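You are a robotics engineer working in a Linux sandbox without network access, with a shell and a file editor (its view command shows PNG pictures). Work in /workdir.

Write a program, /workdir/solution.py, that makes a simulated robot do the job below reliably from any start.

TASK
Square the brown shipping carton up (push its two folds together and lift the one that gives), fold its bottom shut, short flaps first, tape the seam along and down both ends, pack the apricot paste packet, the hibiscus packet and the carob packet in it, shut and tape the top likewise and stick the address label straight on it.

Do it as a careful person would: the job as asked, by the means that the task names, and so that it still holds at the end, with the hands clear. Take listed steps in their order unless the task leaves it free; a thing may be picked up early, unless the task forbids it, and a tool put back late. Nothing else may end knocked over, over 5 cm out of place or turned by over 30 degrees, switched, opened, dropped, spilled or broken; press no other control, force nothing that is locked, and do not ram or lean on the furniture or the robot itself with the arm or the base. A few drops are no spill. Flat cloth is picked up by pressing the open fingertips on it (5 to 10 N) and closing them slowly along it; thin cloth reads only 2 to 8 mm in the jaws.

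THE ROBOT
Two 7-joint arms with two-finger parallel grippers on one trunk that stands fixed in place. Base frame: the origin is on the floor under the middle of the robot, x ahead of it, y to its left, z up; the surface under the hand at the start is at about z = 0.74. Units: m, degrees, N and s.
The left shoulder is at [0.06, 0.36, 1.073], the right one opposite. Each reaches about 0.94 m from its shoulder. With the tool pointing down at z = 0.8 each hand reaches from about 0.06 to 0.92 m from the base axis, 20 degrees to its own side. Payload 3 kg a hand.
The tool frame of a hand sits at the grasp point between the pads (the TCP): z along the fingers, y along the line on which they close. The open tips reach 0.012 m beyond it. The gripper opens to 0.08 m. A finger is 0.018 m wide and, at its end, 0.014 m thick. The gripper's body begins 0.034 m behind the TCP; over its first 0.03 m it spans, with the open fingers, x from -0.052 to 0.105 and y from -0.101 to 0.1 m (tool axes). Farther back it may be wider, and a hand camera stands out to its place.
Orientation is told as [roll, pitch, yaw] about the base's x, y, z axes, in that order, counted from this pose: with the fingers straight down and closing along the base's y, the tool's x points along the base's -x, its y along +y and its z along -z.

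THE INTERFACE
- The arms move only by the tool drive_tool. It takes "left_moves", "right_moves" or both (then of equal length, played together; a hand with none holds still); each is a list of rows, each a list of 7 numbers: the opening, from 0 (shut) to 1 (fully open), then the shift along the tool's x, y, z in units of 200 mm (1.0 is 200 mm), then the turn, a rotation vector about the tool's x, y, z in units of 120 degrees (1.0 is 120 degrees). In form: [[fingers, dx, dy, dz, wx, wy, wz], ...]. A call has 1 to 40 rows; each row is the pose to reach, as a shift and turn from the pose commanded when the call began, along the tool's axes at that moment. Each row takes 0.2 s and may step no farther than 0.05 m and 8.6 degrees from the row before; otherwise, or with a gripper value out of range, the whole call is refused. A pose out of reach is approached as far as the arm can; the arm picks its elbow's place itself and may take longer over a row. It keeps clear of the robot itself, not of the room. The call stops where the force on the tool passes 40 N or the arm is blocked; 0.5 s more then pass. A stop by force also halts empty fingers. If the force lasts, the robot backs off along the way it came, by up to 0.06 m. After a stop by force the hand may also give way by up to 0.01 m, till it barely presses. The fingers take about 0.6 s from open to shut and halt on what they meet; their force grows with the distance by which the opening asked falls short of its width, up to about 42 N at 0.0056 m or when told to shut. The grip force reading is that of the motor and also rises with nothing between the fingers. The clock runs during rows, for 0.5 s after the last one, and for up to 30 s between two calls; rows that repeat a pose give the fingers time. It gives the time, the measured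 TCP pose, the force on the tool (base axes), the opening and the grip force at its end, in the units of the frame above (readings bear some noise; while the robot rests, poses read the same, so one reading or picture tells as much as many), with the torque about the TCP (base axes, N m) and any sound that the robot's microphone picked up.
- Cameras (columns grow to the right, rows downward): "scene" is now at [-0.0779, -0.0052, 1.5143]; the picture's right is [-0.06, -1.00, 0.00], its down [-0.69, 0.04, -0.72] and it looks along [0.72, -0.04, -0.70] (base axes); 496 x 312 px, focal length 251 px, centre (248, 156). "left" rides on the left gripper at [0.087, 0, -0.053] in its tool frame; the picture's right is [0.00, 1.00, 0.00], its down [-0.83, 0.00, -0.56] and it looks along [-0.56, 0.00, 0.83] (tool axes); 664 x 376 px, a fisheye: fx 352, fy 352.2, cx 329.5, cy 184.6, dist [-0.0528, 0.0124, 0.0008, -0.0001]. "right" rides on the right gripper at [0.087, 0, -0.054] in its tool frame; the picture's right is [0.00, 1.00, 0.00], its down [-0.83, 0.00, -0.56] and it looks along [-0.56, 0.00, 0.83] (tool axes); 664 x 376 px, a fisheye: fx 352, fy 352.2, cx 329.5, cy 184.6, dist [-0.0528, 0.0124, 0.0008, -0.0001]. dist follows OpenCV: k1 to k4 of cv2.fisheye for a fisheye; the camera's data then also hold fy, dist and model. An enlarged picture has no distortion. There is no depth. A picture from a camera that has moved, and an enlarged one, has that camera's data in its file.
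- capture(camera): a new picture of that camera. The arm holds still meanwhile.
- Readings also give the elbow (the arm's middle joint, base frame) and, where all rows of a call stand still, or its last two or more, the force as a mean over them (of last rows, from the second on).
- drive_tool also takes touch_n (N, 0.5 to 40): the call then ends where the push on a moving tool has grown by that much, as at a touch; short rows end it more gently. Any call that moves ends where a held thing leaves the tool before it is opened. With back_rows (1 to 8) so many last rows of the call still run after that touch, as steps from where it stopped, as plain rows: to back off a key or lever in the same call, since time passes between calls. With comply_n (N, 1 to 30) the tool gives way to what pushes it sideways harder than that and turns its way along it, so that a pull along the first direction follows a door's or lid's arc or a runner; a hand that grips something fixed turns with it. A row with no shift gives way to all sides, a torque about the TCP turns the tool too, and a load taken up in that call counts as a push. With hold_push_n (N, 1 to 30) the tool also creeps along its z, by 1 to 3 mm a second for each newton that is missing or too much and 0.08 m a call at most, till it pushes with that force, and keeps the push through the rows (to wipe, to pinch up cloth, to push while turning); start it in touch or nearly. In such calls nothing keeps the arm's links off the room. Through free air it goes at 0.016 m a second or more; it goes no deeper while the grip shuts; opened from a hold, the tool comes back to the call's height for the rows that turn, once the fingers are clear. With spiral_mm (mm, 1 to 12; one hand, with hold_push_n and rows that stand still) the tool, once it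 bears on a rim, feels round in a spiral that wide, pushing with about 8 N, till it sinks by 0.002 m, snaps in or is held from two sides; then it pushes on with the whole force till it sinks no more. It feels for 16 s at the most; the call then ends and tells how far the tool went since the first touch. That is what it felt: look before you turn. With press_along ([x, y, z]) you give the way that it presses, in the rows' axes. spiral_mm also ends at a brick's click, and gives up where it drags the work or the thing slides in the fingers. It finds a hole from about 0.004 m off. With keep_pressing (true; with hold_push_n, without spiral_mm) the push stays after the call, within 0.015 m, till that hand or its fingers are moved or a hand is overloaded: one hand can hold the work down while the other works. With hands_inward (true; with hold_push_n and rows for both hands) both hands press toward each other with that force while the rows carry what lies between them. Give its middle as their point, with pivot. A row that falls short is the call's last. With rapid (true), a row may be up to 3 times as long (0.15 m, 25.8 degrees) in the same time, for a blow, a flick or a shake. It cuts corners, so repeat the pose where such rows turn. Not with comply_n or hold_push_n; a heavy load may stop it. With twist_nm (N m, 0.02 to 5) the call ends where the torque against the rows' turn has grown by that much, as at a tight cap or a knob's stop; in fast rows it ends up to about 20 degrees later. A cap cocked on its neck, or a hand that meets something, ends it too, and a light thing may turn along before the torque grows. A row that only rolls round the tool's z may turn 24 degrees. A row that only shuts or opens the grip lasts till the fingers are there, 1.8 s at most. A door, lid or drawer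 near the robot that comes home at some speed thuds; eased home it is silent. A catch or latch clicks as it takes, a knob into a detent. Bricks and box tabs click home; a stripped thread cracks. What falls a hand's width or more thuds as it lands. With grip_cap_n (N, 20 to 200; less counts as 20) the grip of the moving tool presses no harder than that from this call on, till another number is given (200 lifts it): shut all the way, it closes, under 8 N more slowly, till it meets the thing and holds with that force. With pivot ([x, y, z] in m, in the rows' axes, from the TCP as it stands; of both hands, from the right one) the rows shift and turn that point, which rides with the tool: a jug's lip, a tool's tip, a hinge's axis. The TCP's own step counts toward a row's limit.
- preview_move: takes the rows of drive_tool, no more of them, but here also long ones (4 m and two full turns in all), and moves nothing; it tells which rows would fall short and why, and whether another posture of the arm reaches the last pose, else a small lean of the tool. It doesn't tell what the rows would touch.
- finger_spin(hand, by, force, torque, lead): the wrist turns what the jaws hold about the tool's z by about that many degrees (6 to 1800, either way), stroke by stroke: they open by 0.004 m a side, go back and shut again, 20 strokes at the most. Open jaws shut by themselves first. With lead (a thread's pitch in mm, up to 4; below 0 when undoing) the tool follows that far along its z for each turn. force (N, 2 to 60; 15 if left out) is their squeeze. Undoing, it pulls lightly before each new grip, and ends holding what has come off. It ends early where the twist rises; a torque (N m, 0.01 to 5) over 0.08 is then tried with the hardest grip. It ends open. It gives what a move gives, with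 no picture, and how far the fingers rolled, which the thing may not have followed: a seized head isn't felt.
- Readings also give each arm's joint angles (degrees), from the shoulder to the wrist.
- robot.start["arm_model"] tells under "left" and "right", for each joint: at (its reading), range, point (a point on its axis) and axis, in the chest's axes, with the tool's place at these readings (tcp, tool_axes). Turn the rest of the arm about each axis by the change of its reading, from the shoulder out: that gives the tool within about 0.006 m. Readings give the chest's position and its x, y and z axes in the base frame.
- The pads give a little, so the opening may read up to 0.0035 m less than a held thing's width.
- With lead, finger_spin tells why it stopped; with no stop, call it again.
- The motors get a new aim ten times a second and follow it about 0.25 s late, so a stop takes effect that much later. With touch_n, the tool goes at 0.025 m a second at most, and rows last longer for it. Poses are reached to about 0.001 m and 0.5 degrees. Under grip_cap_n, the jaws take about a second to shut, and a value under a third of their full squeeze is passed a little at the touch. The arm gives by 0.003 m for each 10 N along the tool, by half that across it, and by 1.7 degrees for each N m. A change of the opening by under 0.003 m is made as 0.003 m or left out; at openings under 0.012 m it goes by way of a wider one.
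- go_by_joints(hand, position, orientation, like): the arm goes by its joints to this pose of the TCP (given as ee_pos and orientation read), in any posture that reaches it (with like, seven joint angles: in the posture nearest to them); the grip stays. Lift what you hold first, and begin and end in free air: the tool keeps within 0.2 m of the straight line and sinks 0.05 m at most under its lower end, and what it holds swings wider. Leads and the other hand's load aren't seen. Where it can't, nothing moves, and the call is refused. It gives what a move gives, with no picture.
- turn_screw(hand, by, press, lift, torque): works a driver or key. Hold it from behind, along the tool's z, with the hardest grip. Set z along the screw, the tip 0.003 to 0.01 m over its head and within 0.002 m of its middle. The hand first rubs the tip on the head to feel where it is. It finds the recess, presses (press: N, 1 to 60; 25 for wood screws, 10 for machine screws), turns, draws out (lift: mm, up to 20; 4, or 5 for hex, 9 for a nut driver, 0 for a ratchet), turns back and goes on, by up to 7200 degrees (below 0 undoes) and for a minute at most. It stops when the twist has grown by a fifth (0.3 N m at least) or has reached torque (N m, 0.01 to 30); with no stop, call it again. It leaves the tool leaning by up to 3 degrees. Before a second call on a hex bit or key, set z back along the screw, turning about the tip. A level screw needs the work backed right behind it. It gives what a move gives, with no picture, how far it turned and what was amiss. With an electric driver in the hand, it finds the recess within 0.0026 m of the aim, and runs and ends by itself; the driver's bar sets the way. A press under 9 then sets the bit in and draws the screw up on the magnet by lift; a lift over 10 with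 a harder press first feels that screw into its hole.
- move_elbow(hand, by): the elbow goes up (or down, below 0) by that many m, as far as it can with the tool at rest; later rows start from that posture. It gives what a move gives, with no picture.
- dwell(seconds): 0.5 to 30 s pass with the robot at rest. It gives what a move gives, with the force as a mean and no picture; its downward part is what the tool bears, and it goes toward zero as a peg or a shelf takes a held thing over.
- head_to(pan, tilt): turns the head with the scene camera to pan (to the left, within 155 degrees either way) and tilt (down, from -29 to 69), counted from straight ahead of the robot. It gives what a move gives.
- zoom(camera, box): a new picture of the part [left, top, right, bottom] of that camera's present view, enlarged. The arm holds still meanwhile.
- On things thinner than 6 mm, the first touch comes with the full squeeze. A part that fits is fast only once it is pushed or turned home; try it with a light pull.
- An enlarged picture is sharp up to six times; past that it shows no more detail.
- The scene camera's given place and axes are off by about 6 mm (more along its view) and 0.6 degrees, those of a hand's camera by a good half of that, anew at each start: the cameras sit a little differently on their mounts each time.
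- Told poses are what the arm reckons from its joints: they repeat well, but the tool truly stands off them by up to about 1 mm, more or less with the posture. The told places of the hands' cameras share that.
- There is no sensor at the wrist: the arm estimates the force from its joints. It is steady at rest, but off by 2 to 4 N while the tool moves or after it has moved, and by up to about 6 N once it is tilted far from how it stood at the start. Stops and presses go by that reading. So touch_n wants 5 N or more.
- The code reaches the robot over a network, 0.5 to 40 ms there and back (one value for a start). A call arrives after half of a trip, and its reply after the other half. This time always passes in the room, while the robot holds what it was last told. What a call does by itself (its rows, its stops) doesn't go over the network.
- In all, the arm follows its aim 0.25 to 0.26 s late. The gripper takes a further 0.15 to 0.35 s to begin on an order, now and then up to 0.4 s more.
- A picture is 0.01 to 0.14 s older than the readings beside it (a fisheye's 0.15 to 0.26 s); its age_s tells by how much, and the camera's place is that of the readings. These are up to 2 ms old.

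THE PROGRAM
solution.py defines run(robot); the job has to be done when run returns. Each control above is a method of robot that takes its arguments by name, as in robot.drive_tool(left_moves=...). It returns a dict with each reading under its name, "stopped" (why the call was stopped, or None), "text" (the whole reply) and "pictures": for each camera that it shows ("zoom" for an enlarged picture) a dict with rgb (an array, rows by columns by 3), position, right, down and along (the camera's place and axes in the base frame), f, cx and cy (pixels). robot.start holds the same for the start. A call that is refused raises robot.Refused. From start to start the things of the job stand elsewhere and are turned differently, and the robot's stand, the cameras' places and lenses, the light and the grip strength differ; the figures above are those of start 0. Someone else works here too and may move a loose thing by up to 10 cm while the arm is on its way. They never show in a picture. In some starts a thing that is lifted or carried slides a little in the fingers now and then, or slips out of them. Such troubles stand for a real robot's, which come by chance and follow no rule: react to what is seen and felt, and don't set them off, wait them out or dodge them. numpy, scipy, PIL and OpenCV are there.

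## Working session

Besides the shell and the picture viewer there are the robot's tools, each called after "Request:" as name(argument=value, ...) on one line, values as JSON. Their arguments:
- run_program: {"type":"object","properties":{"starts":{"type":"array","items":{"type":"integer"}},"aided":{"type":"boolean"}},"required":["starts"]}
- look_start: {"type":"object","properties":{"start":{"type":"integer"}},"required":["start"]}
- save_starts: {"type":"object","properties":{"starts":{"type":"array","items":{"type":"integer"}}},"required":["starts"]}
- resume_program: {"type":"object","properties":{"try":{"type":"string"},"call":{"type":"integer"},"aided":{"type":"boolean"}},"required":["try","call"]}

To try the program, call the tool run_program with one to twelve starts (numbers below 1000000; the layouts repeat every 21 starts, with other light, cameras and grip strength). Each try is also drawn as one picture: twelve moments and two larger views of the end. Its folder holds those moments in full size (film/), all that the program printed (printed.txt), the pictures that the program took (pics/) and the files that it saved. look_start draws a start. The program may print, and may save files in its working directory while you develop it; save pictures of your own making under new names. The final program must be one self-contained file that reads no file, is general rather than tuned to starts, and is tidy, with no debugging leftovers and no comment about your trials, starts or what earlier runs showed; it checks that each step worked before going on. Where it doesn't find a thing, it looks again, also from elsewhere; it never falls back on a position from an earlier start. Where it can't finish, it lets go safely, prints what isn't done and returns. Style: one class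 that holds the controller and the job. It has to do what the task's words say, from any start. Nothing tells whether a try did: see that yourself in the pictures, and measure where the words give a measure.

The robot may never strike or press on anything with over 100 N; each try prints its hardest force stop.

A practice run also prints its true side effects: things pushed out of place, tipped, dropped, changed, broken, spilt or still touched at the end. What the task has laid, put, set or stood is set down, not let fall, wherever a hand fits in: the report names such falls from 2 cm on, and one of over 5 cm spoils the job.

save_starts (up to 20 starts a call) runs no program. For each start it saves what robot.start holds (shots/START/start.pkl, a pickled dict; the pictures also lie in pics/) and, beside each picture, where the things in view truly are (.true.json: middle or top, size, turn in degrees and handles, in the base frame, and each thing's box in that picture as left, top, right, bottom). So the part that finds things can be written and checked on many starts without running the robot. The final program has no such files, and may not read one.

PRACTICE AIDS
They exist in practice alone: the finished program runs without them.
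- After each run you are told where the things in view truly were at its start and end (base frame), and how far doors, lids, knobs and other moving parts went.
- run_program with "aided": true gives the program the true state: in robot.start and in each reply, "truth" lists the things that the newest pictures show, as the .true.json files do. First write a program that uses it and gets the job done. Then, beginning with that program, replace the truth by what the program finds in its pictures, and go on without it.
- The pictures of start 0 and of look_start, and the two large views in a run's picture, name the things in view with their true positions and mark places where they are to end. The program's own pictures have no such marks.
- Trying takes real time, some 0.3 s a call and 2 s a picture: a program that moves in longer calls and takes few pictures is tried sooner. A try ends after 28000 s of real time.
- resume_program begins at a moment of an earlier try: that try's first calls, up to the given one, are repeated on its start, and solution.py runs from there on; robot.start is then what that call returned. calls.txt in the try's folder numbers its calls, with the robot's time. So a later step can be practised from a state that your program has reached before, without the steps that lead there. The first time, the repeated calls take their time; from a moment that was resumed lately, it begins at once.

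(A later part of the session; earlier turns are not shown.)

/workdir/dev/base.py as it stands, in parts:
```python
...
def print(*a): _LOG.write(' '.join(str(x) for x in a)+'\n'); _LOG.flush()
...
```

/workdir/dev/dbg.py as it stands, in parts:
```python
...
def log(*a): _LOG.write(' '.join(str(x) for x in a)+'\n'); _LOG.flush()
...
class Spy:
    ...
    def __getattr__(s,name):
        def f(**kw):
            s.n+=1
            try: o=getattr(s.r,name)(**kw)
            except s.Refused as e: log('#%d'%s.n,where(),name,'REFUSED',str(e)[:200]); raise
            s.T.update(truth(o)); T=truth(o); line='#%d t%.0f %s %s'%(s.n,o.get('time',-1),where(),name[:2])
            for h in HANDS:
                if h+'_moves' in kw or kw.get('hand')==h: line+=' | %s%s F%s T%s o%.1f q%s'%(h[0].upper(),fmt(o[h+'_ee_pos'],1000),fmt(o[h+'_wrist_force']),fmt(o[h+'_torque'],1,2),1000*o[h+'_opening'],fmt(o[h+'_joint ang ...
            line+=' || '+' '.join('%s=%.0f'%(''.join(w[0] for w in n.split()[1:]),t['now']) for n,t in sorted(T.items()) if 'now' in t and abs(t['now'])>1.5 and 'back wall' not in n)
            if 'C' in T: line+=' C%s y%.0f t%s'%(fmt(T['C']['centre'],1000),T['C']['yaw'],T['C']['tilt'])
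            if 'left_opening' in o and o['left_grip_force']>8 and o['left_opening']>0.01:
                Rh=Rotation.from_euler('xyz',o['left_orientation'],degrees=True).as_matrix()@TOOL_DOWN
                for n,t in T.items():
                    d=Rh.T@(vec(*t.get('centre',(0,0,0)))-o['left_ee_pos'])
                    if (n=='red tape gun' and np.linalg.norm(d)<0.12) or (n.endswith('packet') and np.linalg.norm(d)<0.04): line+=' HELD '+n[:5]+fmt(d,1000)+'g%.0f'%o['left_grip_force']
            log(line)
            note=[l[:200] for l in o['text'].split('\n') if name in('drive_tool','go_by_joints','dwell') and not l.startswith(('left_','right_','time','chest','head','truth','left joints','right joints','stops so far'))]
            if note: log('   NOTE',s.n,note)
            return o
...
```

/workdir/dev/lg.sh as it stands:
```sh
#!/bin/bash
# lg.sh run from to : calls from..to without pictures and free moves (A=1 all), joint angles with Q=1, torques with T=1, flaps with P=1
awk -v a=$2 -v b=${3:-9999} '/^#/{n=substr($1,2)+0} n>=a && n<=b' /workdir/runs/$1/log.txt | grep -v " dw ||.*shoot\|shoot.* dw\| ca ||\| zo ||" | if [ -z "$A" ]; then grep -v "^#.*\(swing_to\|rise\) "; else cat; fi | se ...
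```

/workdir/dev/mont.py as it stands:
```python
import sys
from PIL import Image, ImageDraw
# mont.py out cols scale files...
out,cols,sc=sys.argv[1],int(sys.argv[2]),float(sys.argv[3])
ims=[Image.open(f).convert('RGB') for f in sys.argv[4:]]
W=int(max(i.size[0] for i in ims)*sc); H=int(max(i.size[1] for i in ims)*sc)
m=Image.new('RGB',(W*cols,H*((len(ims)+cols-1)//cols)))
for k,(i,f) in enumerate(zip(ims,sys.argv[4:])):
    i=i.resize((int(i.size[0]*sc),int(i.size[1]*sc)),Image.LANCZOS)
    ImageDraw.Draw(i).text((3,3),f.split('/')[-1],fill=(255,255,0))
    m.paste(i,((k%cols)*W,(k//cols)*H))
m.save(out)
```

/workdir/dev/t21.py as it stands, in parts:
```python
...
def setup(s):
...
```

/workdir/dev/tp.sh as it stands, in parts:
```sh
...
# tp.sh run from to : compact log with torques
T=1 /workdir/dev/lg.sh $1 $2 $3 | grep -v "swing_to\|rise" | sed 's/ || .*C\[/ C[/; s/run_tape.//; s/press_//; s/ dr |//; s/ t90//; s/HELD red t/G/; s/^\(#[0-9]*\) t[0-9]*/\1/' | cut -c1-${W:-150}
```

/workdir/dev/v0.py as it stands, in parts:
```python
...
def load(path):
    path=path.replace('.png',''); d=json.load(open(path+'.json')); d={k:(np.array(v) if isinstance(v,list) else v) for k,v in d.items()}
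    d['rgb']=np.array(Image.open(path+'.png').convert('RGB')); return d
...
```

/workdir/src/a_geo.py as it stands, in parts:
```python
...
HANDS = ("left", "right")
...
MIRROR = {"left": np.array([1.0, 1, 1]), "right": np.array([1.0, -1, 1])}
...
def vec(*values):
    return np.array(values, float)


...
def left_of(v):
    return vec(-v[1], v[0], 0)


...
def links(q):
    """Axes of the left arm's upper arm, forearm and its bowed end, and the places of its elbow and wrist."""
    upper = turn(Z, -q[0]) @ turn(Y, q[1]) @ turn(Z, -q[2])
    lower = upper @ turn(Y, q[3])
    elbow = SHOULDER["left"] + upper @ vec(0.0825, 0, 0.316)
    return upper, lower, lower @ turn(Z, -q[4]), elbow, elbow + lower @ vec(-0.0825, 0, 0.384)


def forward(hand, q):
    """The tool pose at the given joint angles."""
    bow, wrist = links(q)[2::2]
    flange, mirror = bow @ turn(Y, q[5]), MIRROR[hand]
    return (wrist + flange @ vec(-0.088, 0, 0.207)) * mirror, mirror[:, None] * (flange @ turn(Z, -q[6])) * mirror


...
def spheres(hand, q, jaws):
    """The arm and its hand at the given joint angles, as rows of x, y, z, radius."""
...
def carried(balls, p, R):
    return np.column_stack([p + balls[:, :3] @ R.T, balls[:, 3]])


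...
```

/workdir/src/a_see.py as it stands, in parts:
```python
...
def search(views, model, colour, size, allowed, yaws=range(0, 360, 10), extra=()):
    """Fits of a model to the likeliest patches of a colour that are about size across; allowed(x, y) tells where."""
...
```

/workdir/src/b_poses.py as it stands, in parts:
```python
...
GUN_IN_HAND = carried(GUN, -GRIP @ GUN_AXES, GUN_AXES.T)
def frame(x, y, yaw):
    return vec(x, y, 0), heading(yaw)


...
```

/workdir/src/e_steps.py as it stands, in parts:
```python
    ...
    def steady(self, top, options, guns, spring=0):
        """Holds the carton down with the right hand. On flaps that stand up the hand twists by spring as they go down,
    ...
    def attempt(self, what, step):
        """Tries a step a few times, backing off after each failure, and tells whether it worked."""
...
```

```bash
cd /workdir; sed -i "s/'stops so far'))/'stops so far','hardest press'))/" dev/dbg.py; cat > dev/sum.sh <<'E'
#!/bin/bash
# sum.sh run-prefix [pattern] [width]
for d in /workdir/runs/$1*; do echo "== $(basename $d)"; grep -h "${2:-FAILED\|NOTE\|DONE}" $d/log.txt | sed "s/, 'hardest press[^']*'//; s/; the commanded pose is now the measured one//; s/ < f:.*//; s/RuntimeError//; s/, approached as far as the arm can//; s/ (1 is at the shoulder)//; s/ (the readings are from after the stop)//" | grep -v "heard\|\['hardest press" | cut -c1-${3:-200} | head -${N:-14}; done
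E
cat > dev/t53.py <<'E'
exec(open('/workdir/dev/t50.py').read().split('\nif __name__')[0])
import re
def entries(run):
    for l in open('/workdir/runs/%s/log.txt'%run):
        m=re.match(r'#(\d+) \S+ (\S+)',l)
        if m: yield int(m[1]),m[2],{dict(L='left',R='right')[h]:(vec(*map(float,p.split()))/1000,vec(*map(float,q.split()))) for h,p,q in re.findall(r'\| ([LR])\[([^]]*)\].*? q\[([^]]*)\]',l)}
if __name__=='__main__':
    run=sys.argv[1]; j=setup(int(run.split('start')[1])%21); front,ahead=frame(*j.table)
    for n,w,d in entries(run):
        if int(sys.argv[2])<=n<=int(sys.argv[3]):
            for h,(p,q) in d.items():
                b=spheres(h,q,0.3); side=(b[:,:3]-front)@left_of(ahead); k=(abs(side)+b[:,3]).argmax(); *_,e,wr=links(q)
                print(n,w[-22:],h[0],p,q.astype(int),'wall %.0f@%d'%(1000*(0.625-abs(side[k])-b[k,3]),k),'elbow',np.round(e*MIRROR[h],2),'wrist',np.round(wr*MIRROR[h],2))
E
python3 dev/t53.py 066_start9 150 160; python3 dev/t53.py 066_start2 138 145;  python3 dev/t53.py 066_start16 202 208; python3 dev/t53.py 066_start1 583 586; python3 dev/t53.py 066_start5 156 160
```

```text
150 work.attempt.tape.take l [0.872 0.339 0.809] [-16  64  27  67 -48  38 -60] wall 112@5 elbow [0.37 0.41 1.15] wrist [0.73 0.36 0.99]
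151 work.attempt.tape.take l [0.884 0.343 0.776] [-14  71  26  59 -47  39 -62] wall 121@5 elbow [0.38 0.4  1.11] wrist [0.74 0.36 0.95]
152 work.attempt.tape.take l [0.885 0.343 0.781] [-14  71  27  60 -47  39 -62] wall 122@5 elbow [0.38 0.4  1.11] wrist [0.74 0.35 0.95]
153 work.attempt.tape.take l [0.883 0.343 0.866] [ -8  55   7  77 -71   8 -24] wall 126@5 elbow [0.36 0.39 1.19] wrist [0.71 0.4  0.99]
154 work.attempt.tape.rise l [0.883 0.344 1.2  ] [-21  32  31  75 -40  36 -61] wall 119@5 elbow [0.29 0.4  1.3 ] wrist [0.68 0.36 1.3 ]
155 .attempt.tape.swing_to l [0.767 0.215 1.208] [ -3  11  15  98  -2  36 -40] wall 173@5 elbow [0.2  0.35 1.37] wrist [0.58 0.26 1.32]
156 .attempt.tape.swing_to l [0.636 0.176 1.229] [ 16 -10  -1 121  37  36 -19] wall 166@5 elbow [0.09 0.35 1.4 ] wrist [0.46 0.25 1.34]
157 .attempt.tape.swing_to l [0.514 0.168 1.222] [ 34 -32 -17 144  75  37   2] wall 86@5 elbow [-0.01  0.44  1.38] wrist [0.35 0.3  1.31]
158 .attempt.tape.swing_to l [0.401 0.143 1.165] [ 51 -51 -32 166 111  38  24] wall -14@5 elbow [-0.03  0.54  1.33] wrist [0.27 0.32 1.22]
160 put_back.approach.rise l [0.4   0.142 1.18 ] [ 47 -51 -27 165 111  39  29] wall -2@5 elbow [-0.05  0.53  1.33] wrist [0.26 0.31 1.23]
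138 work.attempt.tape.take l [0.854 0.385 0.865] [ -8  50   2  89 -47   3 -49] wall 83@5 elbow [0.35 0.4  1.21] wrist [0.67 0.43 0.98]
139 work.attempt.tape.rise l [0.855 0.385 1.199] [-23  26  27  82 -26  36 -75] wall 77@5 elbow [0.26 0.41 1.32] wrist [0.65 0.39 1.3 ]
140 .attempt.tape.swing_to l [0.704 0.256 1.166] [ -7   3  14 110  19  43 -39] wall 130@5 elbow [0.16 0.35 1.38] wrist [0.54 0.3  1.31]
141 .attempt.tape.swing_to l [0.542 0.186 1.164] [ 15 -20  -5 138  63  49  -3] wall 107@5 elbow [0.03 0.37 1.4 ] wrist [0.4  0.3  1.29]
142 .attempt.tape.swing_to l [0.404 0.147 1.164] [ 33 -43 -21 166 108  56  33] wall 14@5 elbow [-0.06  0.47  1.36] wrist [0.28 0.33 1.21]
143 work.attempt.tape l [0.365 0.133 1.063] [ 45 -36 -35 174 111  60   0] wall 0@5 elbow [0.   0.49 1.37] wrist [0.26 0.32 1.13]
145 put_back.approach.rise l [0.363 0.122 1.064] [ 46 -36 -33 173 115  59  -1] wall 2@5 elbow [0.   0.48 1.37] wrist [0.26 0.31 1.13]
202 work.attempt.tape.take l [0.445 0.794 0.866] [-44  38  -4  92  -4  80 -90] wall 115@24 elbow [0.24 0.54 1.27] wrist [0.47 0.8  1.09]
203 work.attempt.tape.rise l [0.444 0.796 1.2  ] [-44  31  -5  53  -4 126 -94] wall 115@24 elbow [0.22 0.53 1.3 ] wrist [0.48 0.8  1.42]
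204 .attempt.tape.swing_to l [0.376 0.664 1.164] [-20  31 -40  78  20 151 -46] wall 165@22 elbow [0.25 0.48 1.31] wrist [0.47 0.81 1.31]
205 .attempt.tape.swing_to l [0.335 0.566 1.16 ] [ 12  35 -84 115  46 161  -5] wall 86@22 elbow [0.26 0.4  1.33] wrist [0.32 0.78 1.23]
206 work.attempt.tape l [0.291 0.564 1.067] [  0  32 -69 123  36 147 -26] wall 51@22 elbow [0.25 0.44 1.33] wrist [0.29 0.78 1.14]
207 t.tape.steady.approach r [ 0.382 -0.09   1.123] [ 33 -25   6 136   3  68  -6] wall 333@14 elbow [ 0.01 -0.39  1.39] wrist [ 0.31 -0.15  1.33]
208 eady.approach.swing_to r [0.552 0.075 1.124] [ 37   6   6 110 -15  43 -75] wall 337@24 elbow [ 0.15 -0.28  1.38] wrist [ 0.42 -0.02  1.28]
583 work.attempt.tape.take l [0.47  0.803 0.775] [  90  -46 -142  117  -87   24  -31] wall -2@5 elbow [0.11 0.63 1.25] wrist [0.34 0.77 0.96]
584 work.attempt.tape.take l [0.47  0.803 0.777] [  90  -46 -142  117  -86   24  -31] wall -2@5 elbow [0.11 0.63 1.25] wrist [0.34 0.77 0.96]
585 work.attempt.tape.take l [0.473 0.802 0.866] [  76  -40 -128  123 -136   22   15] wall -18@5 elbow [0.06 0.61 1.28] wrist [0.33 0.76 1.03]
586 work.attempt.tape.rise l [0.472 0.802 0.866] [  76  -40 -128  123 -136   22   15] wall -18@5 elbow [0.06 0.61 1.28] wrist [0.33 0.76 1.03]
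156 n_tape.press_wall.roll l [ 0.516 -0.106  1.024] [ 52  15 -13 131 151  65  -4] wall 150@0 elbow [0.17 0.25 1.36] wrist [0.4  0.08 1.09]
157 n_tape.press_wall.roll l [ 0.517 -0.106  1.025] [ 52  15 -13 131 151  65  -4] wall 150@0 elbow [0.17 0.25 1.36] wrist [0.4  0.08 1.09]
158 mpt.tape.run_tape.roll l [ 0.517 -0.105  1.058] [ 52  10 -13 131 150  61  -3] wall 150@0 elbow [0.16 0.27 1.37] wrist [0.4  0.08 1.13]
159 mpt.tape.run_tape.roll l [ 0.532 -0.097  1.079] [ 51   9 -13 129 147  59  -1] wall 150@0 elbow [0.16 0.27 1.37] wrist [0.41 0.08 1.14]
160 un_tape.press_top.roll l [ 0.532 -0.099  1.075] [ 51  10 -13 129 147  59  -2] wall 150@0 elbow [0.16 0.27 1.37] wrist [0.41 0.08 1.14]
```

```bash
cd /workdir; cat > dev/t54.py <<'E'
exec(open('/workdir/dev/t53.py').read().split('\nif __name__')[0])
def name(k): return 'upper' if k<4 else 'elbow' if k<6 else 'fore' if k<9 else 'wrist' if k<11 else 'bow' if k<14 else 'palm' if k<19 else 'neck' if k<23 else 'cam' if k<25 else 'knob' if k<26 else 'fing'
def gap2(a,b):
    d=np.linalg.norm(a[:,None,:3]-b[:,:3],axis=2)-a[:,3:]-b[:,3]; i,k=np.unravel_index(d.argmin(),d.shape); return d.min()*1000,i,k
def states(run):
    Q={}; O={'left':1,'right':1}
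    for l in open('/workdir/runs/%s/log.txt'%run):
        m=re.match(r'#(\d+) \S+ (\S+)',l)
        if not m: continue
        hs=re.findall(r'\| ([LR])\[[^]]*\].*? o([-\d.]+) q\[([^]]*)\]',l)
        for h,o,q in hs: h=dict(L='left',R='right')[h]; Q[h]=vec(*map(float,q.split())); O[h]=float(o)/80
        if hs and len(Q)==2: yield int(m[1]),m[2].replace('work.attempt.',''),dict(Q),dict(O),'HELD red' in l or ('tape' in m[2] and 0.2<O['left']<0.35)
if __name__=='__main__':
  for run in sys.argv[2:]:
    o=[]
    for n,w,Q,O,gun in states(run):
        L,R=(spheres(h,Q[h],O[h]) for h in HANDS); g,i,k=gap2(L[:26],R[:26]); s=''
        if g<float(sys.argv[1]) and 'tape' in w: s+=' %.0f %s-%s'%(g,name(i),name(k))
        if gun:
            g,i,k=gap2(carried(GUN_IN_HAND,*forward('left',Q['left'])),R)
            if g<float(sys.argv[1])-15: s+=' G%.0f %d-%s'%(g,i,name(k))
        if s: o.append('%d %s%s'%(n,w.split('.')[-1],s))
    print(run,'; '.join(o))
E
python3 dev/t54.py 25 066_start1 066_start16 066_start4 066_start5 065_start7 065_start16 062_start0; for r in 066_start1 066_start16 066_start4 066_start5 065_start7; do grep -h "tape.steady.approach dr\|tape.see_carton\|tape.steady dr" runs/$r/log.txt | grep -v run_tape | awk '{print $1,$3}' > /dev/null; grep -h "tape.steady.approach dr\|tape.see_carton" runs/$r/log.txt | grep -v run_tape | sed 's/ t[0-9]* .*tape\.\([a-z]*\).* C\[/ \1 [/; s/ t90.*//' | awk '{k=$2" "$3" "$4" "$6; if(k!=p) printf "%s %s; ",$1,k; p=k} END{print ""}'; done
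```

```text
066_start1 494 steady 4 elbow-neck
066_start16 225 roll G8 5-palm; 240 swing_to 18 elbow-palm; 241 approach 22 elbow-palm; 290 roll G9 5-palm; 546 roll G6 5-palm; 559 steady 13 elbow-neck; 564 roll 24 elbow-neck; 565 roll 24 elbow-neck; 566 roll 24 elbow-neck; 568 roll 17 elbow-neck; 569 roll 15 elbow-neck; 571 run_tape 18 elbow-neck
066_start4 446 roll G7 5-palm; 447 roll G9 5-palm; 448 roll G9 5-palm; 449 roll 24 palm-wrist G-10 5-palm; 451 withdraw G3 12-palm
066_start5 159 roll G5 0-fore; 160 roll G9 0-fore; 161 roll G7 0-fore; 162 roll G7 0-fore; 163 roll G9 12-palm; 505 roll G4 5-palm
065_start7 445 withdraw G7 12-palm
065_start16 151 roll G4 5-palm; 435 roll 19 elbow-neck; 436 roll 15 elbow-neck; 438 run_tape 25 elbow-neck
062_start0 403 roll G6 12-palm
#188 steady [562 423 y180; #198 t-1 work.attempt.tape.see_carton.see_carton.shoot.shoot zo bbf=90; #456 steady [560 419 y2; #466 t-1 work.attempt.tape.see_carton.see_carton.shoot.shoot zo bbf=90; #530 steady [560 419 y2; #540 t-1 work.attempt.tape.see_carton.see_carton.shoot.shoot zo bbf=90; 
#207 steady [569 279 y1; #215 t-1 work.attempt.tape.see_carton.see_carton.shoot.shoot zo bbf=90; #272 steady [570 278 y2; #282 t-1 work.attempt.tape.see_carton.see_carton.shoot.shoot zo bbf=90; #527 steady [569 423 y2; #536 t-1 work.attempt.tape.see_carton.see_carton.shoot.shoot zo bbf=90; 
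#144 steady [607 239 y6; #154 t-1 work.attempt.tape.see_carton.see_carton.shoot.shoot zo bbf=90; #427 steady [611 333 y7; #436 t-1 work.attempt.tape.see_carton.see_carton.shoot.shoot zo bbf=90; #484 steady [591 329 y21; #491 t-1 work.attempt.tape.see_carton.see_carton.shoot.shoot zo bbf=90; 
#140 steady [689 58 y-155; #149 t-1 work.attempt.tape.see_carton.see_carton.shoot.shoot zo bbf=90; #482 steady [679 74 y26; #491 t-1 work.attempt.tape.see_carton.see_carton.shoot.shoot zo bbf=90; 
#158 steady [658 92 y-157; #167 t-1 work.attempt.tape.see_carton.see_carton.shoot.shoot zo bbf=90; #422 steady [659 94 y23; #430 t-1 work.attempt.tape.see_carton.see_carton.shoot.shoot zo bbf=90; 
```

```bash
cd /workdir; cat > dev/t55.py <<'E'
import re,sys,glob
for run in sys.argv[1:]:
    o=[]; last=None; prev=''
    for l in open('/workdir/runs/%s/log.txt'%run):
        m=re.search(r' C\[(\d+) (-?\d+) \d+\] y(-?\d+)',l)
        if m: c=tuple(map(int,m.groups()))
        if 'tape.steady.approach' in l and 'run_tape' not in l and 'tape.steady' not in prev: last=c
        if 'SEE' in l and last: o.append('%s %s'%([b-a for a,b in zip(last,c)],l.split('err')[1].strip())); last=None
        if l[0]=='#': prev=l
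    print(run,'; '.join(o))
E
python3 dev/t55.py 066_start1 066_start16 066_start4 066_start5 065_start7 065_start16 065_start2 062_start0; dev/lg.sh 066_start4 434 452 | cut -c1-170
```

```text
066_start1 [0, -2, -360] [4.1 0.7 1.9]; [0, 0, 0] [6.4 -3.1 -1.5]; [0, 0, 0] [6.4 -4.8 -2.8]
066_start16 [0, -2, 1] [8.1 -0.7 -0.7]; [0, 1, 0] [7.5 -2.1 -1.2]; [-1, 0, 0] [4.4 -4.7 -2.9]
066_start4 [1, -2, 1] [8.9 2.0 0.1]; [-20, -4, 14] [3.0 -1.0 -1.3]; [-13, 14, 7] [0.8 -2.0 -1.5]
066_start5 [-1, -2, 1] [-2.9 -6.0 0.1]; [0, 0, 0] [-0.2 -4.6 -0.5]
065_start7 [-1, -1, 0] [0.8 -2.0 -0.4]; [0, 0, 0] [3.7 -0.6 -1.5]
065_start16 [1, -1, 1] [8.0 -0.2 -1.3]; [0, 0, 0] [3.8 -1.3 -1.4]
065_start2 [1, -2, 1] [5.5 0.7 -1.0]
062_start0 [0, 0, 0] [-0.7 -3.7 -0.6]
#434 tape.steady R[667 264 858] F[0 0 9] o65.6 || C[591 329 793] y21 HELD red t[-42 17 3]g25
#435 tape.steady R[667 264 858] F[-1 -1 14] o65.5 || C[591 329 792] y21 HELD red t[-42 17 3]g25
   SEE <lambda> 0.62 [620 261] [20] err [3.0 -1.0 -1.3]
#437 tape.run_tape L[385 185 953] F[-1 -2 -7] o21.9 || C[591 329 792] y21 HELD red t[-42 17 3]g25
#438 tape.run_tape.press_wall.roll L[399 189 953] F[0 -3 -7] o21.9 || C[591 329 792] y21 HELD red t[-42 17 3]g24
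#439 tape.run_tape.press_wall.roll L[402 190 954] F[-3 -3 -7] o21.9 || C[591 329 792] y21 HELD red t[-42 18 3]g25
#440 tape.run_tape.press_wall.roll L[404 190 953] F[-5 -4 -5] o21.9 || C[591 329 792] y21 HELD red t[-42 17 3]g25
#441 tape.run_tape.press_wall.roll L[405 192 953] F[-5 -4 -4] o21.9 || C[591 329 792] y21 HELD red t[-42 18 3]g25
#442 tape.run_tape.press_wall.roll L[406 192 954] F[-4 -3 -6] o22.1 || C[591 329 792] y21 HELD red t[-42 18 3]g25
#443 tape.run_tape.press_wall.roll L[406 192 954] F[-4 -3 -5] o22.1 || C[591 329 792] y21 HELD red t[-42 18 3]g25
#444 tape.run_tape.press_wall.roll L[408 193 953] F[-4 -4 -5] o22.3 || C[591 329 792] y21 HELD red t[-42 19 3]g25
#445 tape.run_tape.roll L[408 192 987] F[-4 -5 -7] o22.3 || C[591 329 792] y21 HELD red t[-41 19 3]g25
#446 tape.run_tape.roll L[426 198 1008] F[-1 -2 -5] o21.9 || C[591 329 792] y21 HELD red t[-42 17 3]g25
#447 tape.run_tape.press_top.roll L[426 198 1006] F[-2 -3 0] o21.9 || C[591 329 792] y21 HELD red t[-42 17 3]g25
#448 tape.run_tape.press_top.roll L[426 198 1005] F[-2 -1 1] o21.9 || C[591 329 792] y21 HELD red t[-42 17 3]g26
#449 tape.run_tape.roll L[449 207 1005] F[-2 -2 -2] o21.9 || C[591 329 792] y21 HELD red t[-42 17 3]g25
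FAILED 16 RuntimeError('the tape did not catch') | run_tape:1289 < tape:1230 < f:1500
#450 BACK.wait dw || C[591 329 792] y21 HELD red t[-42 17 3]g25
#451 BACK.let_go.withdraw R[667 263 879] F[1 -2 -2] o66.0 || C[591 329 792] y21 HELD red t[-43 17 3]g24
#452 BACK.let_go.withdraw R[720 112 929] F[-1 0 -2] o66.0 || C[591 329 792] y21 HELD red t[-42 17 3]g25
```

```bash
cd /workdir; A=1 P=1 dev/lg.sh 066_start4 404 435 | cut -c1-170; grep -n "rip\|snap" runs/066_start4/log.txt | cut -c1-120 | tail -8; ls runs/066_start4/pics | tail -8
```

```text
#404 fold_long_flaps.wait dw || btf=85 ftf=69 ltf=89 rtf=90 C[607 365 792] y7
#405 fold_long_flaps L[602 376 892] F[-1 -0 -3] o55.9 | R[618 250 894] F[-0 2 1] o55.8 || btf=58 ftf=32 ltf=87 rtf=88 C[611 333 793] y7
#406 fold_long_flaps.see_box.park.rise L[602 376 1070] F[-1 -1 -3] o55.9 | R[619 250 1070] F[2 -0 -2] o55.9 || btf=49 ftf=32 ltf=87 rtf=88 C[611 333 792] y7
#407 fold_long_flaps.see_box.park.swing_to go | L[403 602 1123] F[0 0 -0] o55.9 || btf=49 ftf=32 ltf=87 rtf=88 C[611 333 792] y7
#408 fold_long_flaps.see_box.park.swing_to go | R[493 122 1143] F[0 -0 -2] o55.9 || btf=49 ftf=32 ltf=87 rtf=88 C[611 333 792] y7
#409 fold_long_flaps.see_box.park.swing_to go | R[357 -62 1123] F[2 1 0] o55.9 || ftf=32 C[611 333 792] y7
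   SEE model 0.55 [618 261] [7 109 38] err [-1.4 -1.2 0.0]
STEP 16 tape the top at call 410 t=830
   SEE model 0.54 [617 260] [7 123 36] err [-2.6 -1.3 -0.0]
#412 tape.take.reach_for.approach L[404 601 1123] F[-0 1 1] o55.9 || ftf=32 C[611 333 792] y7
#413 tape.take.reach_for.approach.swing_to go | L[437 702 1071] F[1 -0 -2] o55.9 ||  C[611 333 792] y7
#414 tape.take.reach_for.approach.swing_to go | L[416 848 1070] F[2 1 -1] o55.9 ||  C[611 333 792] y7
#415 tape.take.reach_for.approach L[416 848 854] F[0 2 0] o55.9 ||  C[611 333 792] y7
   SPOT tape gun 0.41 [488 813 304] err [1 5 2]
#418 tape.take L[420 853 809] F[0 0 0] o55.9 ||  C[611 333 792] y7
#419 tape.take L[429 862 776] F[2 0 -0] o55.9 ||  C[611 333 792] y7
#420 tape.take L[428 862 779] F[0 0 6] o24.1 ||  C[611 333 792] y7 HELD red t[-41 17 4]g25
#421 tape.take L[429 862 866] F[1 1 -5] o21.9 ||  C[611 333 792] y7 HELD red t[-42 17 3]g25
#422 tape.rise L[429 862 1200] F[1 0 -4] o21.9 ||  C[611 333 792] y7 HELD red t[-42 17 3]g25
#423 tape.swing_to go | L[412 737 1094] F[1 -0 -4] o21.9 ||  C[611 333 792] y7 HELD red t[-42 17 4]g25
#424 tape.swing_to go | L[389 571 1094] F[-1 -1 -8] o21.9 || ftf=32 ltf=87 C[611 333 792] y7 HELD red t[-42 17 3]g25
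#425 tape.swing_to go | L[367 459 1094] F[1 -2 -6] o21.9 || btf=49 ftf=32 ltf=87 C[611 333 792] y7 HELD red t[-42 17 3]g25
#426 tape L[325 453 992] F[1 -3 -5] o21.9 || btf=49 ftf=32 ltf=87 rtf=88 C[611 333 792] y7 HELD red t[-42 17 4]g26
#427 tape.steady.approach R[357 -63 1123] F[1 -0 -0] o79.9 || btf=49 ftf=32 ltf=87 rtf=88 C[611 333 792] y7 HELD red t[-42 17 3]g25
#428 tape.steady.approach.swing_to go | R[520 109 1102] F[0 -1 -2] o79.9 || btf=49 ftf=32 ltf=87 rtf=88 C[611 333 792] y7 HELD red t[-42 17 3]g25
#429 tape.steady.approach.swing_to go | R[680 165 985] F[1 1 -1] o79.9 || btf=49 ftf=32 ltf=87 rtf=88 C[611 333 792] y7 HELD red t[-42 17 3]g25
#430 tape.steady.approach R[679 164 940] F[2 -1 -1] o79.9 || btf=49 ftf=32 ltf=87 rtf=88 C[611 333 792] y7 HELD red t[-42 17 3]g25
#431 tape.steady R[667 263 919] F[1 -1 -2] o79.9 || btf=49 ftf=32 ltf=87 rtf=88 C[611 333 792] y7 HELD red t[-42 17 3]g25
#432 tape.steady R[668 264 870] F[-1 -2 14] o67.8 || btf=71 ftf=32 ltf=88 rtf=89 C[595 333 794] y19 HELD red t[-42 18 3]g25
#433 tape.steady R[667 264 859] F[1 0 5] o65.8 || btf=90 ftf=32 ltf=90 rtf=90 C[591 329 793] y21 HELD red t[-42 17 3]g26
#434 tape.steady R[667 264 858] F[0 0 9] o65.6 || btf=90 ftf=32 ltf=90 rtf=90 C[591 329 793] y21 HELD red t[-42 17 3]g25
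#435 tape.steady R[667 264 858] F[-1 -1 14] o65.5 || btf=90 ftf=32 ltf=90 rtf=90 C[591 329 792] y21 HELD red t[-42 17 3]g25
219:   NOTE 167 ['heard: rip, rip']
223:   NOTE 170 ['heard: rip, rip']
225:   NOTE 171 ['heard: rip']
227:   NOTE 172 ['heard: rip']
230:   NOTE 174 ['heard: rip, rip']
232:   NOTE 175 ['heard: rip, rip']
235:   NOTE 177 ['heard: rip']
255:   NOTE 196 ['heard: snap']
484_zoom.json
484_zoom.png
518_zoom.json
518_zoom.png
524_left.json
524_left.png
541_zoom.json
541_zoom.png
```

```bash
cd /workdir; P=1 dev/lg.sh 066_start4 352 404 | grep -v "approach\|bring" | cut -c1-190
```

```text
   SEE model 0.55 [654 306] [83 -51 -28] err [0.8 -0.4 -0.9]
#357 pack L[669 363 888] F[1 1 -0] o50.2 || btf=-49 ftf=-49 rtf=-50 C[582 314 792] y84 HELD carob[-6 0 11]g20
#358 pack L[669 363 808] F[1 0 0] o50.2 || btf=-49 ftf=-49 rtf=-50 C[582 314 792] y84 HELD carob[-6 -0 11]g20
#359 pack L[669 363 810] F[0 2 3] o60.5 || btf=-49 ftf=-49 rtf=-50 C[582 311 792] y83
#360 pack.withdraw L[668 362 858] F[1 0 -1] o61.0 || btf=-49 ftf=-49 rtf=-50 C[582 311 792] y83
#361 pack.withdraw L[670 363 1008] F[1 1 0] o61.0 || btf=-49 ftf=-49 ltf=-50 rtf=-50 C[582 311 792] y83
STEP 14 fold the top's short flaps at call 361 t=711
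   SEE model 0.54 [655 304] [83 -51 -26] err [1.6 1.5 -0.4]
#370 fold_short_flaps L[672 427 809] F[-1 -3 2] o80.1 | R[638 180 811] F[2 4 1] o80.1 || btf=-49 ltf=140 rtf=141 C[583 308 792] y85
#371 fold_short_flaps.wait dw || btf=-49 ltf=141 rtf=141 C[583 308 792] y85
#372 fold_short_flaps L[671 421 875] F[-0 -0 -1] o79.7 | R[640 186 876] F[1 -1 -2] o79.9 || btf=-49 ftf=-49 ltf=85 rtf=85 C[583 308 792] y85
#373 fold_short_flaps L[678 475 935] F[-1 -0 0] o79.7 | R[632 132 936] F[0 -0 -1] o79.9 || btf=-49 ftf=-49 ltf=85 rtf=85 C[583 308 792] y85
   SEE model 0.70 [655 302] [85 99 -44] err [0.4 0.6 0.1]
STEP 15 fold the top's long flaps at call 378 t=754
   SEE model 0.70 [655 303] [85 103 -44] err [0.5 0.8 0.1]
   SEE model 0.61 [610 313] [7 115 -48] err [1.1 -1.2 -1.1]
#400 fold_long_flaps L[604 358 850] F[-1 1 2] o80.1 || btf=-49 ftf=-44 ltf=95 rtf=95 C[599 385 792] y8
#401 fold_long_flaps R[615 286 880] F[2 -7 4] o56.1 || btf=55 ftf=-42 ltf=93 rtf=93 C[601 401 792] y7
#402 fold_long_flaps L[589 473 873] F[-1 -2 -2] o55.9 || btf=54 ftf=-41 ltf=85 rtf=89 C[601 403 792] y7
#403 fold_long_flaps L[607 336 872] F[-5 1 17] o56.1 | R[614 289 867] F[-1 -9 2] o55.9 || btf=84 ftf=68 ltf=89 rtf=89 C[606 365 792] y7
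#404 fold_long_flaps.wait dw || btf=85 ftf=69 ltf=89 rtf=90 C[607 365 792] y7
```

```bash
cd /workdir; ls runs/066_start4/pics | grep png | tail -12 | tr '\n' ' '; ls runs/066_start4/film | tr '\n' ' '
```

```text
396_zoom.png 408_zoom.png 423_zoom.png 424_zoom.png 440_zoom.png 457_zoom.png 458_zoom.png 464_left.png 484_zoom.png 518_zoom.png 524_left.png 541_zoom.png 00_0s.png 01_49s.png 02_80s.png 03_131s.png 04_168s.png 05_242s.png 06_305s.png 07_426s.png 08_529s.png 09_725s.png 10_852s.png 11_988s.png 
```

```bash
cd /workdir; for r in 066_start1 066_start16 066_start5 065_start7 065_start16; do echo $r; P=1 dev/lg.sh $r 380 | grep "fold_long_flaps \|fold_long_flaps.approach [LR]" | tail -6 | sed 's/fold_long_flaps//; s/ o[0-9.]*//g' | cut -c1-150; done; python3 dev/mont.py tmp/m.png 3 1 runs/066_start4/pics/{440,457,484}_zoom.png
```

```text
066_start1
#427 .approach L[561 396 920] F[1 -1 0] | R[569 191 872] F[-0 3 1] || btf=-49 ftf=-48 ltf=85 rtf=84 C[561 424 792] y1
#428  L[562 396 851] F[1 -0 3] || btf=-49 ftf=-48 ltf=94 rtf=94 C[561 424 792] y1
#429  R[564 325 878] F[-1 -7 4] || btf=59 ftf=-45 ltf=93 rtf=93 C[559 439 792] y2
#430  L[557 512 873] F[1 -0 1] || btf=56 ftf=-45 ltf=86 rtf=89 C[558 441 792] y2
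#431  L[563 374 864] F[-2 2 8] | R[564 328 866] F[1 -0 5] || btf=83 ftf=84 ltf=89 rtf=89 C[559 419 792] y2
#433  L[561 415 891] F[2 -2 3] | R[564 288 892] F[-0 1 1] || btf=47 ftf=47 ltf=88 rtf=88 C[560 419 792] y2
066_start16
#501 .approach L[566 392 920] F[1 0 1] | R[574 186 872] F[-2 -1 0] || btf=-50 ftf=-41 ltf=90 rtf=82 C[566 423 792] y3
#502  L[566 392 850] F[1 -0 1] || btf=-50 ftf=-41 ltf=96 rtf=96 C[566 423 792] y3
#503  R[569 322 879] F[-2 -6 7] || btf=52 ftf=-34 ltf=97 rtf=95 C[567 442 792] y2
#504  L[560 509 872] F[3 0 0] || btf=52 ftf=-39 ltf=90 rtf=89 C[567 442 792] y2
#505  L[567 371 865] F[2 4 4] | R[569 325 866] F[-1 -6 5] || btf=83 ftf=85 ltf=90 rtf=90 C[569 423 792] y2
#507  L[565 411 891] F[-1 1 -2] | R[570 284 892] F[0 -1 -1] || btf=46 ftf=49 ltf=90 rtf=88 C[569 423 792] y2
066_start5
#453 .approach L[641 148 872] F[-1 -1 4] | R[734 -36 920] F[-0 2 -1] || btf=-49 ftf=-46 ltf=84 rtf=81 C[679 68 792] y28
#454  R[735 -36 850] F[0 2 2] || btf=-49 ftf=-46 ltf=95 rtf=94 C[679 68 792] y28
#455  L[702 29 877] F[-3 8 7] || btf=-44 ftf=55 ltf=92 rtf=91 C[690 50 793] y26
#456  R[786 -140 872] F[-1 2 1] || btf=-43 ftf=52 ltf=89 rtf=85 C[691 46 792] y26
#457  L[704 24 865] F[-2 3 7] | R[725 -17 866] F[0 1 6] || btf=81 ftf=85 ltf=89 rtf=89 C[679 74 792] y26
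#459  L[685 60 892] F[-0 0 3] | R[742 -53 891] F[-1 3 0] || btf=46 ftf=48 ltf=88 rtf=88 C[679 74 792] y26
065_start7
#395 .approach L[672 69 920] F[1 -0 -2] | R[751 -120 871] F[0 1 -1] || btf=-50 ftf=-49 ltf=85 rtf=85 C[655 90 792] y25
#396  L[672 70 851] F[-0 -1 1] || btf=-50 ftf=-49 ltf=94 rtf=95 C[655 90 792] y25
#397  R[701 2 878] F[1 -7 3] || btf=56 ftf=-47 ltf=93 rtf=93 C[651 108 792] y23
#398  L[627 177 873] F[0 -1 -0] || btf=54 ftf=-46 ltf=85 rtf=89 C[650 112 792] y23
#399  L[681 49 866] F[0 2 4] | R[700 6 866] F[-0 -3 4] || btf=83 ftf=83 ltf=89 rtf=89 C[659 94 792] y23
#401  L[665 87 892] F[1 -1 -1] | R[714 -31 891] F[-1 3 -2] || btf=47 ftf=47 ltf=88 rtf=88 C[659 94 792] y23
065_start16
```

View /workdir/tmp/m.png

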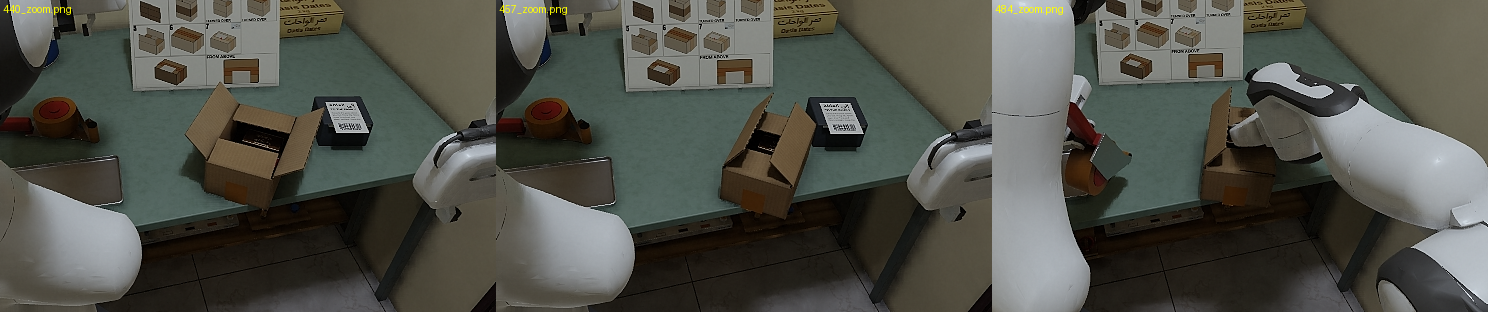

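```bash
cd /workdir; grep -n "SPOT carob\|FAILED 13\|HELD carob" runs/066_start5/log.txt | cut -c1-110 | grep -v HELD; n=$(grep -B6 "FAILED 13" runs/066_start5/log.txt | grep -o "^#[0-9]*" | head -1 | tr -d '#'); dev/lg.sh 066_start5 $n $((n+5)); python3 - <<'E'
import pickle,glob
for f in sorted(glob.glob('/workdir/runs/066_start5/shot*.pkl')):
    d=pickle.load(open(f,'rb'))
    if 280<d['n']<400 and d['camera']=='left': print(d['n'],{k[:5]:(v['centre'],v['yaw']) for k,v in d['T'].items() if k.endswith('packet')})
E
P=1 dev/lg.sh 066_start16 86 98 | cut -c1-180
```

```text
53:   SPOT carob packet 0.63 [745 417 -3] err [6 3 6]
54:   SPOT carob packet 0.24 [737 402 157] err [-2 -12 -14]
55:   SPOT carob packet 0.67 [743 416 176] err [4 2 5]
432:   SPOT carob packet 0.51 [742 418 171] err [3 4 0]
436:FAILED 13 RuntimeError('the jaws missed the carob packet') | take:1159 < pack:1180 < f:1500
450:   SPOT carob packet 0.50 [728 349 171] err [6 8 0]
457:   SPOT carob packet 0.38 [729 345 171] err [7 4 0]
460:#373 t689 work.attempt.pack.take dr | L[729 344 774] F[1 -1 -2] T[0.19 0.17 0.19] o50.0 q[1 56 1 74 -3 70 
461:#374 t690 work.attempt.pack.take dr | L[729 343 824] F[1 -0 -1] T[0.08 0.13 -0.04] o50.0 q[1 51 1 75 -3 74
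462:#375 t692 work.attempt.pack.rise dr | L[729 344 979] F[2 0 -2] T[0.00 0.04 0.15] o50.0 q[1 40 2 70 -3 90 -
465:#377 t693 work.attempt.pack.approach dr | L[729 344 980] F[2 1 -1] T[-0.07 0.10 0.13] o50.0 q[1 40 2 70 -3
466:#378 t697 work.attempt.pack.approach.swing_to go | L[755 -14 988] F[-2 -0 -2] T[0.36 -0.06 -0.05] o50.0 q[
467:#379 t697 work.attempt.pack.approach dr | L[755 -13 988] F[-2 0 -1] T[0.19 -0.01 0.03] o50.0 q[35 48 0 62 
468:#380 t699 work.attempt.pack dr | L[755 -14 888] F[-2 -0 -1] T[0.30 -0.32 -0.10] o50.0 q[34 55 -1 64 -36 60
469:#381 t701 work.attempt.pack dr | L[756 -13 809] F[-0 -1 1] T[0.48 -0.08 0.23] o50.0 q[34 63 -1 61 -37 55 -
   SPOT carob packet 0.51 [742 418 171] err [3 4 0]
#350 pack.take L[753 416 807] F[1 -2 -1] o68.2 || C[678 -64 792] y86
#351 pack.take L[742 419 774] F[1 -2 -0] o68.2 || C[678 -64 792] y86
#352 pack.take L[742 419 774] F[1 -2 0] o0.9 || C[678 -64 792] y86
FAILED 13 RuntimeError('the jaws missed the carob packet') | take:1159 < pack:1180 < f:1500
#353 BACK.wait dw || C[678 -64 792] y86
291 {'apric': ([0.712, 0.247, 0.759], 171.0), 'hibis': ([0.726, 0.33, 0.764], 171.0), 'carob': ([0.739, 0.414, 0.762], 171.0)}
313 {'apric': ([0.753, -0.128, 0.762], -2.0), 'hibis': ([0.726, 0.33, 0.764], 171.0), 'carob': ([0.739, 0.414, 0.762], 171.0)}
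329 {'apric': ([0.753, -0.128, 0.762], -2.0), 'hibis': ([0.728, 0.336, 0.764], 174.0), 'carob': ([0.739, 0.414, 0.762], 171.0)}
349 {'apric': ([0.753, -0.128, 0.762], -2.0), 'hibis': ([0.754, -0.069, 0.776], -2.0), 'carob': ([0.739, 0.414, 0.762], 171.0)}
364 {'apric': ([0.753, -0.128, 0.762], -2.0), 'hibis': ([0.754, -0.069, 0.776], -2.0), 'carob': ([0.722, 0.341, 0.762], 171.0)}
370 {'apric': ([0.753, -0.128, 0.762], -2.0), 'hibis': ([0.754, -0.069, 0.776], -2.0), 'carob': ([0.722, 0.341, 0.762], 171.0)}
   SEE flat_model 0.83 [638 314] [-97] err [-0.3 -5.2 -0.1]
#87 square_up.approach L[404 601 1123] F[1 1 -0] o19.5 | R[382 -90 1123] F[-0 -2 -0] o55.9 ||  C[647 389 742] y-97 t0
#91 square_up.approach L[663 511 793] F[1 1 -2] o19.5 | R[614 116 799] F[1 -2 -0] o55.9 || lw=2 C[647 389 742] y-97 t0
#92 square_up.lower L[663 508 753] F[1 0 1] o19.5 | R[614 118 758] F[0 -1 2] o55.9 || lw=2 C[647 389 742] y-97 t0
#93 square_up.squeeze_folds L[661 496 755] F[2 16 -1] o19.8 | R[618 131 757] F[-4 -17 3] o55.9 || lw=2 C[647 383 742] y-97 t0
#94 square_up.squeeze_folds L[660 497 756] F[4 27 0] o19.8 | R[619 132 756] F[-6 -28 4] o56.2 || lw=2 C[647 384 743] y-96 t1
#95 square_up.squeeze_folds L[660 497 757] F[4 30 1] o19.8 | R[620 132 756] F[-6 -30 5] o56.2 || lw=2 C[647 384 743] y-96 t1
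#96 square_up L[655 466 754] F[0 1 0] o19.5 | R[620 117 866] F[0 -1 1] o55.9 || lw=2 C[639 348 742] y-98 t0
   NOTE 96 ['stopped in row 23 (left hand): the force on the tool passed its limit at 45 N']
FAILED 3 RuntimeError('stopped in row 23 (left hand): the force on the tool passed its limit at 45 N') | move:624 < square_up:1036 < f:1500
#97 BACK.wait dw || lw=2 C[639 348 742] y-98 t0
#98 BACK L[655 466 754] F[0 1 0] o47.6 || lw=2 C[639 348 742] y-98 t0
```

```bash
cd /workdir; for r in runs/065_* runs/066_* runs/062_start0 runs/06[134]_start4; do grep -h "squeeze_folds dr" $r/log.txt | sed 's/^#\([0-9]*\) .*| L\[[0-9]* [-0-9]* \([0-9]*\)\] F\[\([^]]*\)\].*| R\[[0-9]* [-0-9]* \([0-9]*\)\] F\[\([^]]*\)\].*|| \(.*\) C\[[0-9]* [-0-9]* \([0-9]*\)\] y[-0-9]* \(t[0-9.]*\).*/\1 L\2(\3) R\4(\5) \6 \8/' | awk -v r=$(basename $r) '{if(NR>1 && $1!=p+1) print r,l; l=$0; p=$1} END{if(NR) print r,l}'; done; grep -n "lift\|buckl\|dead" old/NOTES* dev/*.md 2>/dev/null | head
```

```text
065_start1 77 L755(8 8 -1) R762(-4 -2 8) lw=2 t0
065_start1 111 L754(6 7 -1) R762(-4 -5 8) lw=2 t0
065_start1 146 L755(5 7 2) R762(-3 -4 6) lw=2 t0
065_start16 50 L759(17 21 2) R756(-20 -25 7) lw=2 rw=2 t1
065_start2 56 L754(-1 30 2) R759(1 -30 2) lw=2 t0
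065_start5 74 L753(-11 25 6) R761(9 -26 2) lw=3 t0
065_start7 #73 t140 work.attempt.square_up.squeeze_folds dr | L[707 101 754] F[-2 13 4] T[0.12 0.11 -0.07] o19.8 q[24 52 -2 88 2 40 -62] | R[752 -265 760] F[2 -13 -2] T[-0.07 -0.06 -0.22] o56.0 q[9 52 -2 88 14 41 79] || lw=2
065_start7 #74 t141 work.attempt.square_up.squeeze_folds dr | L[708 100 754] F[-5 24 5] T[0.22 0.06 -0.22] o19.8 q[24 52 -3 87 2 41 -62] | R[752 -265 760] F[2 -23 -1] T[-0.25 -0.17 -0.05] o56.0 q[9 52 -2 88 14 41 80] || lw=2
065_start7 #75 t142 work.attempt.square_up.squeeze_folds dr | L[709 100 754] F[-6 28 6] T[0.21 0.13 -0.26] o19.8 q[24 53 -3 87 2 41 -62] | R[752 -265 761] F[2 -28 -0] T[-0.25 -0.21 -0.07] o56.0 q[9 52 -3 88 14 41 80] || lw=3
066_start1 102 L756(5 28 2) R757(-4 -27 5) lw=2 t1
066_start16 95 L757(4 30 1) R756(-6 -30 5) lw=2 t1
066_start16 124 L757(7 27 2) R756(-9 -27 4) lw=2 t1
066_start2 #53 t105 work.attempt.square_up.squeeze_folds dr | L[798 132 753] F[-2 12 2] T[-0.01 0.03 0.07] o20.0 q[20 68 -4 57 4 55 -68] | R[841 -234 760] F[2 -13 0] T[0.00 -0.03 0.16] o55.9 q[5 74 7 45 1 61 -91] || lw=2
066_start2 #54 t106 work.attempt.square_up.squeeze_folds dr | L[800 132 754] F[-4 20 3] T[0.28 0.06 -0.02] o20.0 q[20 69 -4 56 4 56 -67] | R[841 -234 760] F[3 -23 1] T[0.00 0.10 0.31] o55.9 q[5 74 6 45 1 61 -90] || lw=2
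066_start2 #55 t107 work.attempt.square_up.squeeze_folds dr | L[801 132 754] F[-5 28 4] T[0.19 0.08 -0.08] o20.0 q[20 69 -5 55 4 56 -67] | R[841 -234 760] F[4 -30 1] T[-0.10 -0.07 0.29] o55.9 q[5 74 6 45 1 61 -90] || lw=2
066_start2 #56 t107 work.attempt.square_up.squeeze_folds dr | L[801 132 754] F[-6 30 4] T[0.23 0.05 -0.09] o20.0 q[20 69 -5 55 4 56 -67] | R[841 -234 760] F[4 -32 1] T[-0.11 -0.03 0.30] o55.9 q[5 74 6 45 1 61 -90] || lw=2
066_start4 59 L757(2 29 2) R756(-3 -31 4) lw=2 t1
066_start5 53 L753(-10 28 7) R760(5 -27 0) lw=2 t0
066_start9 #72 t150 work.attempt.square_up.squeeze_folds dr | L[753 120 754] F[9 14 1] T[0.01 0.04 -0.16] o19.8 q[22 58 -4 76 4 46 -101] | R[576 -203 758] F[-7 -12 3] T[-0.21 -0.04 0.26] o56.2 q[15 32 3 130 17 14 -60] || lw=2
066_start9 #73 t150 work.attempt.square_up.squeeze_folds dr | L[753 121 755] F[14 21 1] T[0.32 -0.09 -0.13] o19.8 q[22 58 -4 76 3 46 -100] | R[578 -202 757] F[-12 -22 3] T[-0.22 0.12 0.41] o56.2 q[15 32 3 129 16 14 -60] || lw=2
066_start9 #74 t151 work.attempt.square_up.squeeze_folds dr | L[753 121 755] F[16 26 2] T[0.26 -0.04 -0.25] o19.8 q[22 58 -4 76 3 46 -100] | R[578 -202 757] F[-15 -25 4] T[-0.33 0.08 0.47] o56.2 q[15 32 2 129 16 14 -60] || lw=2
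```

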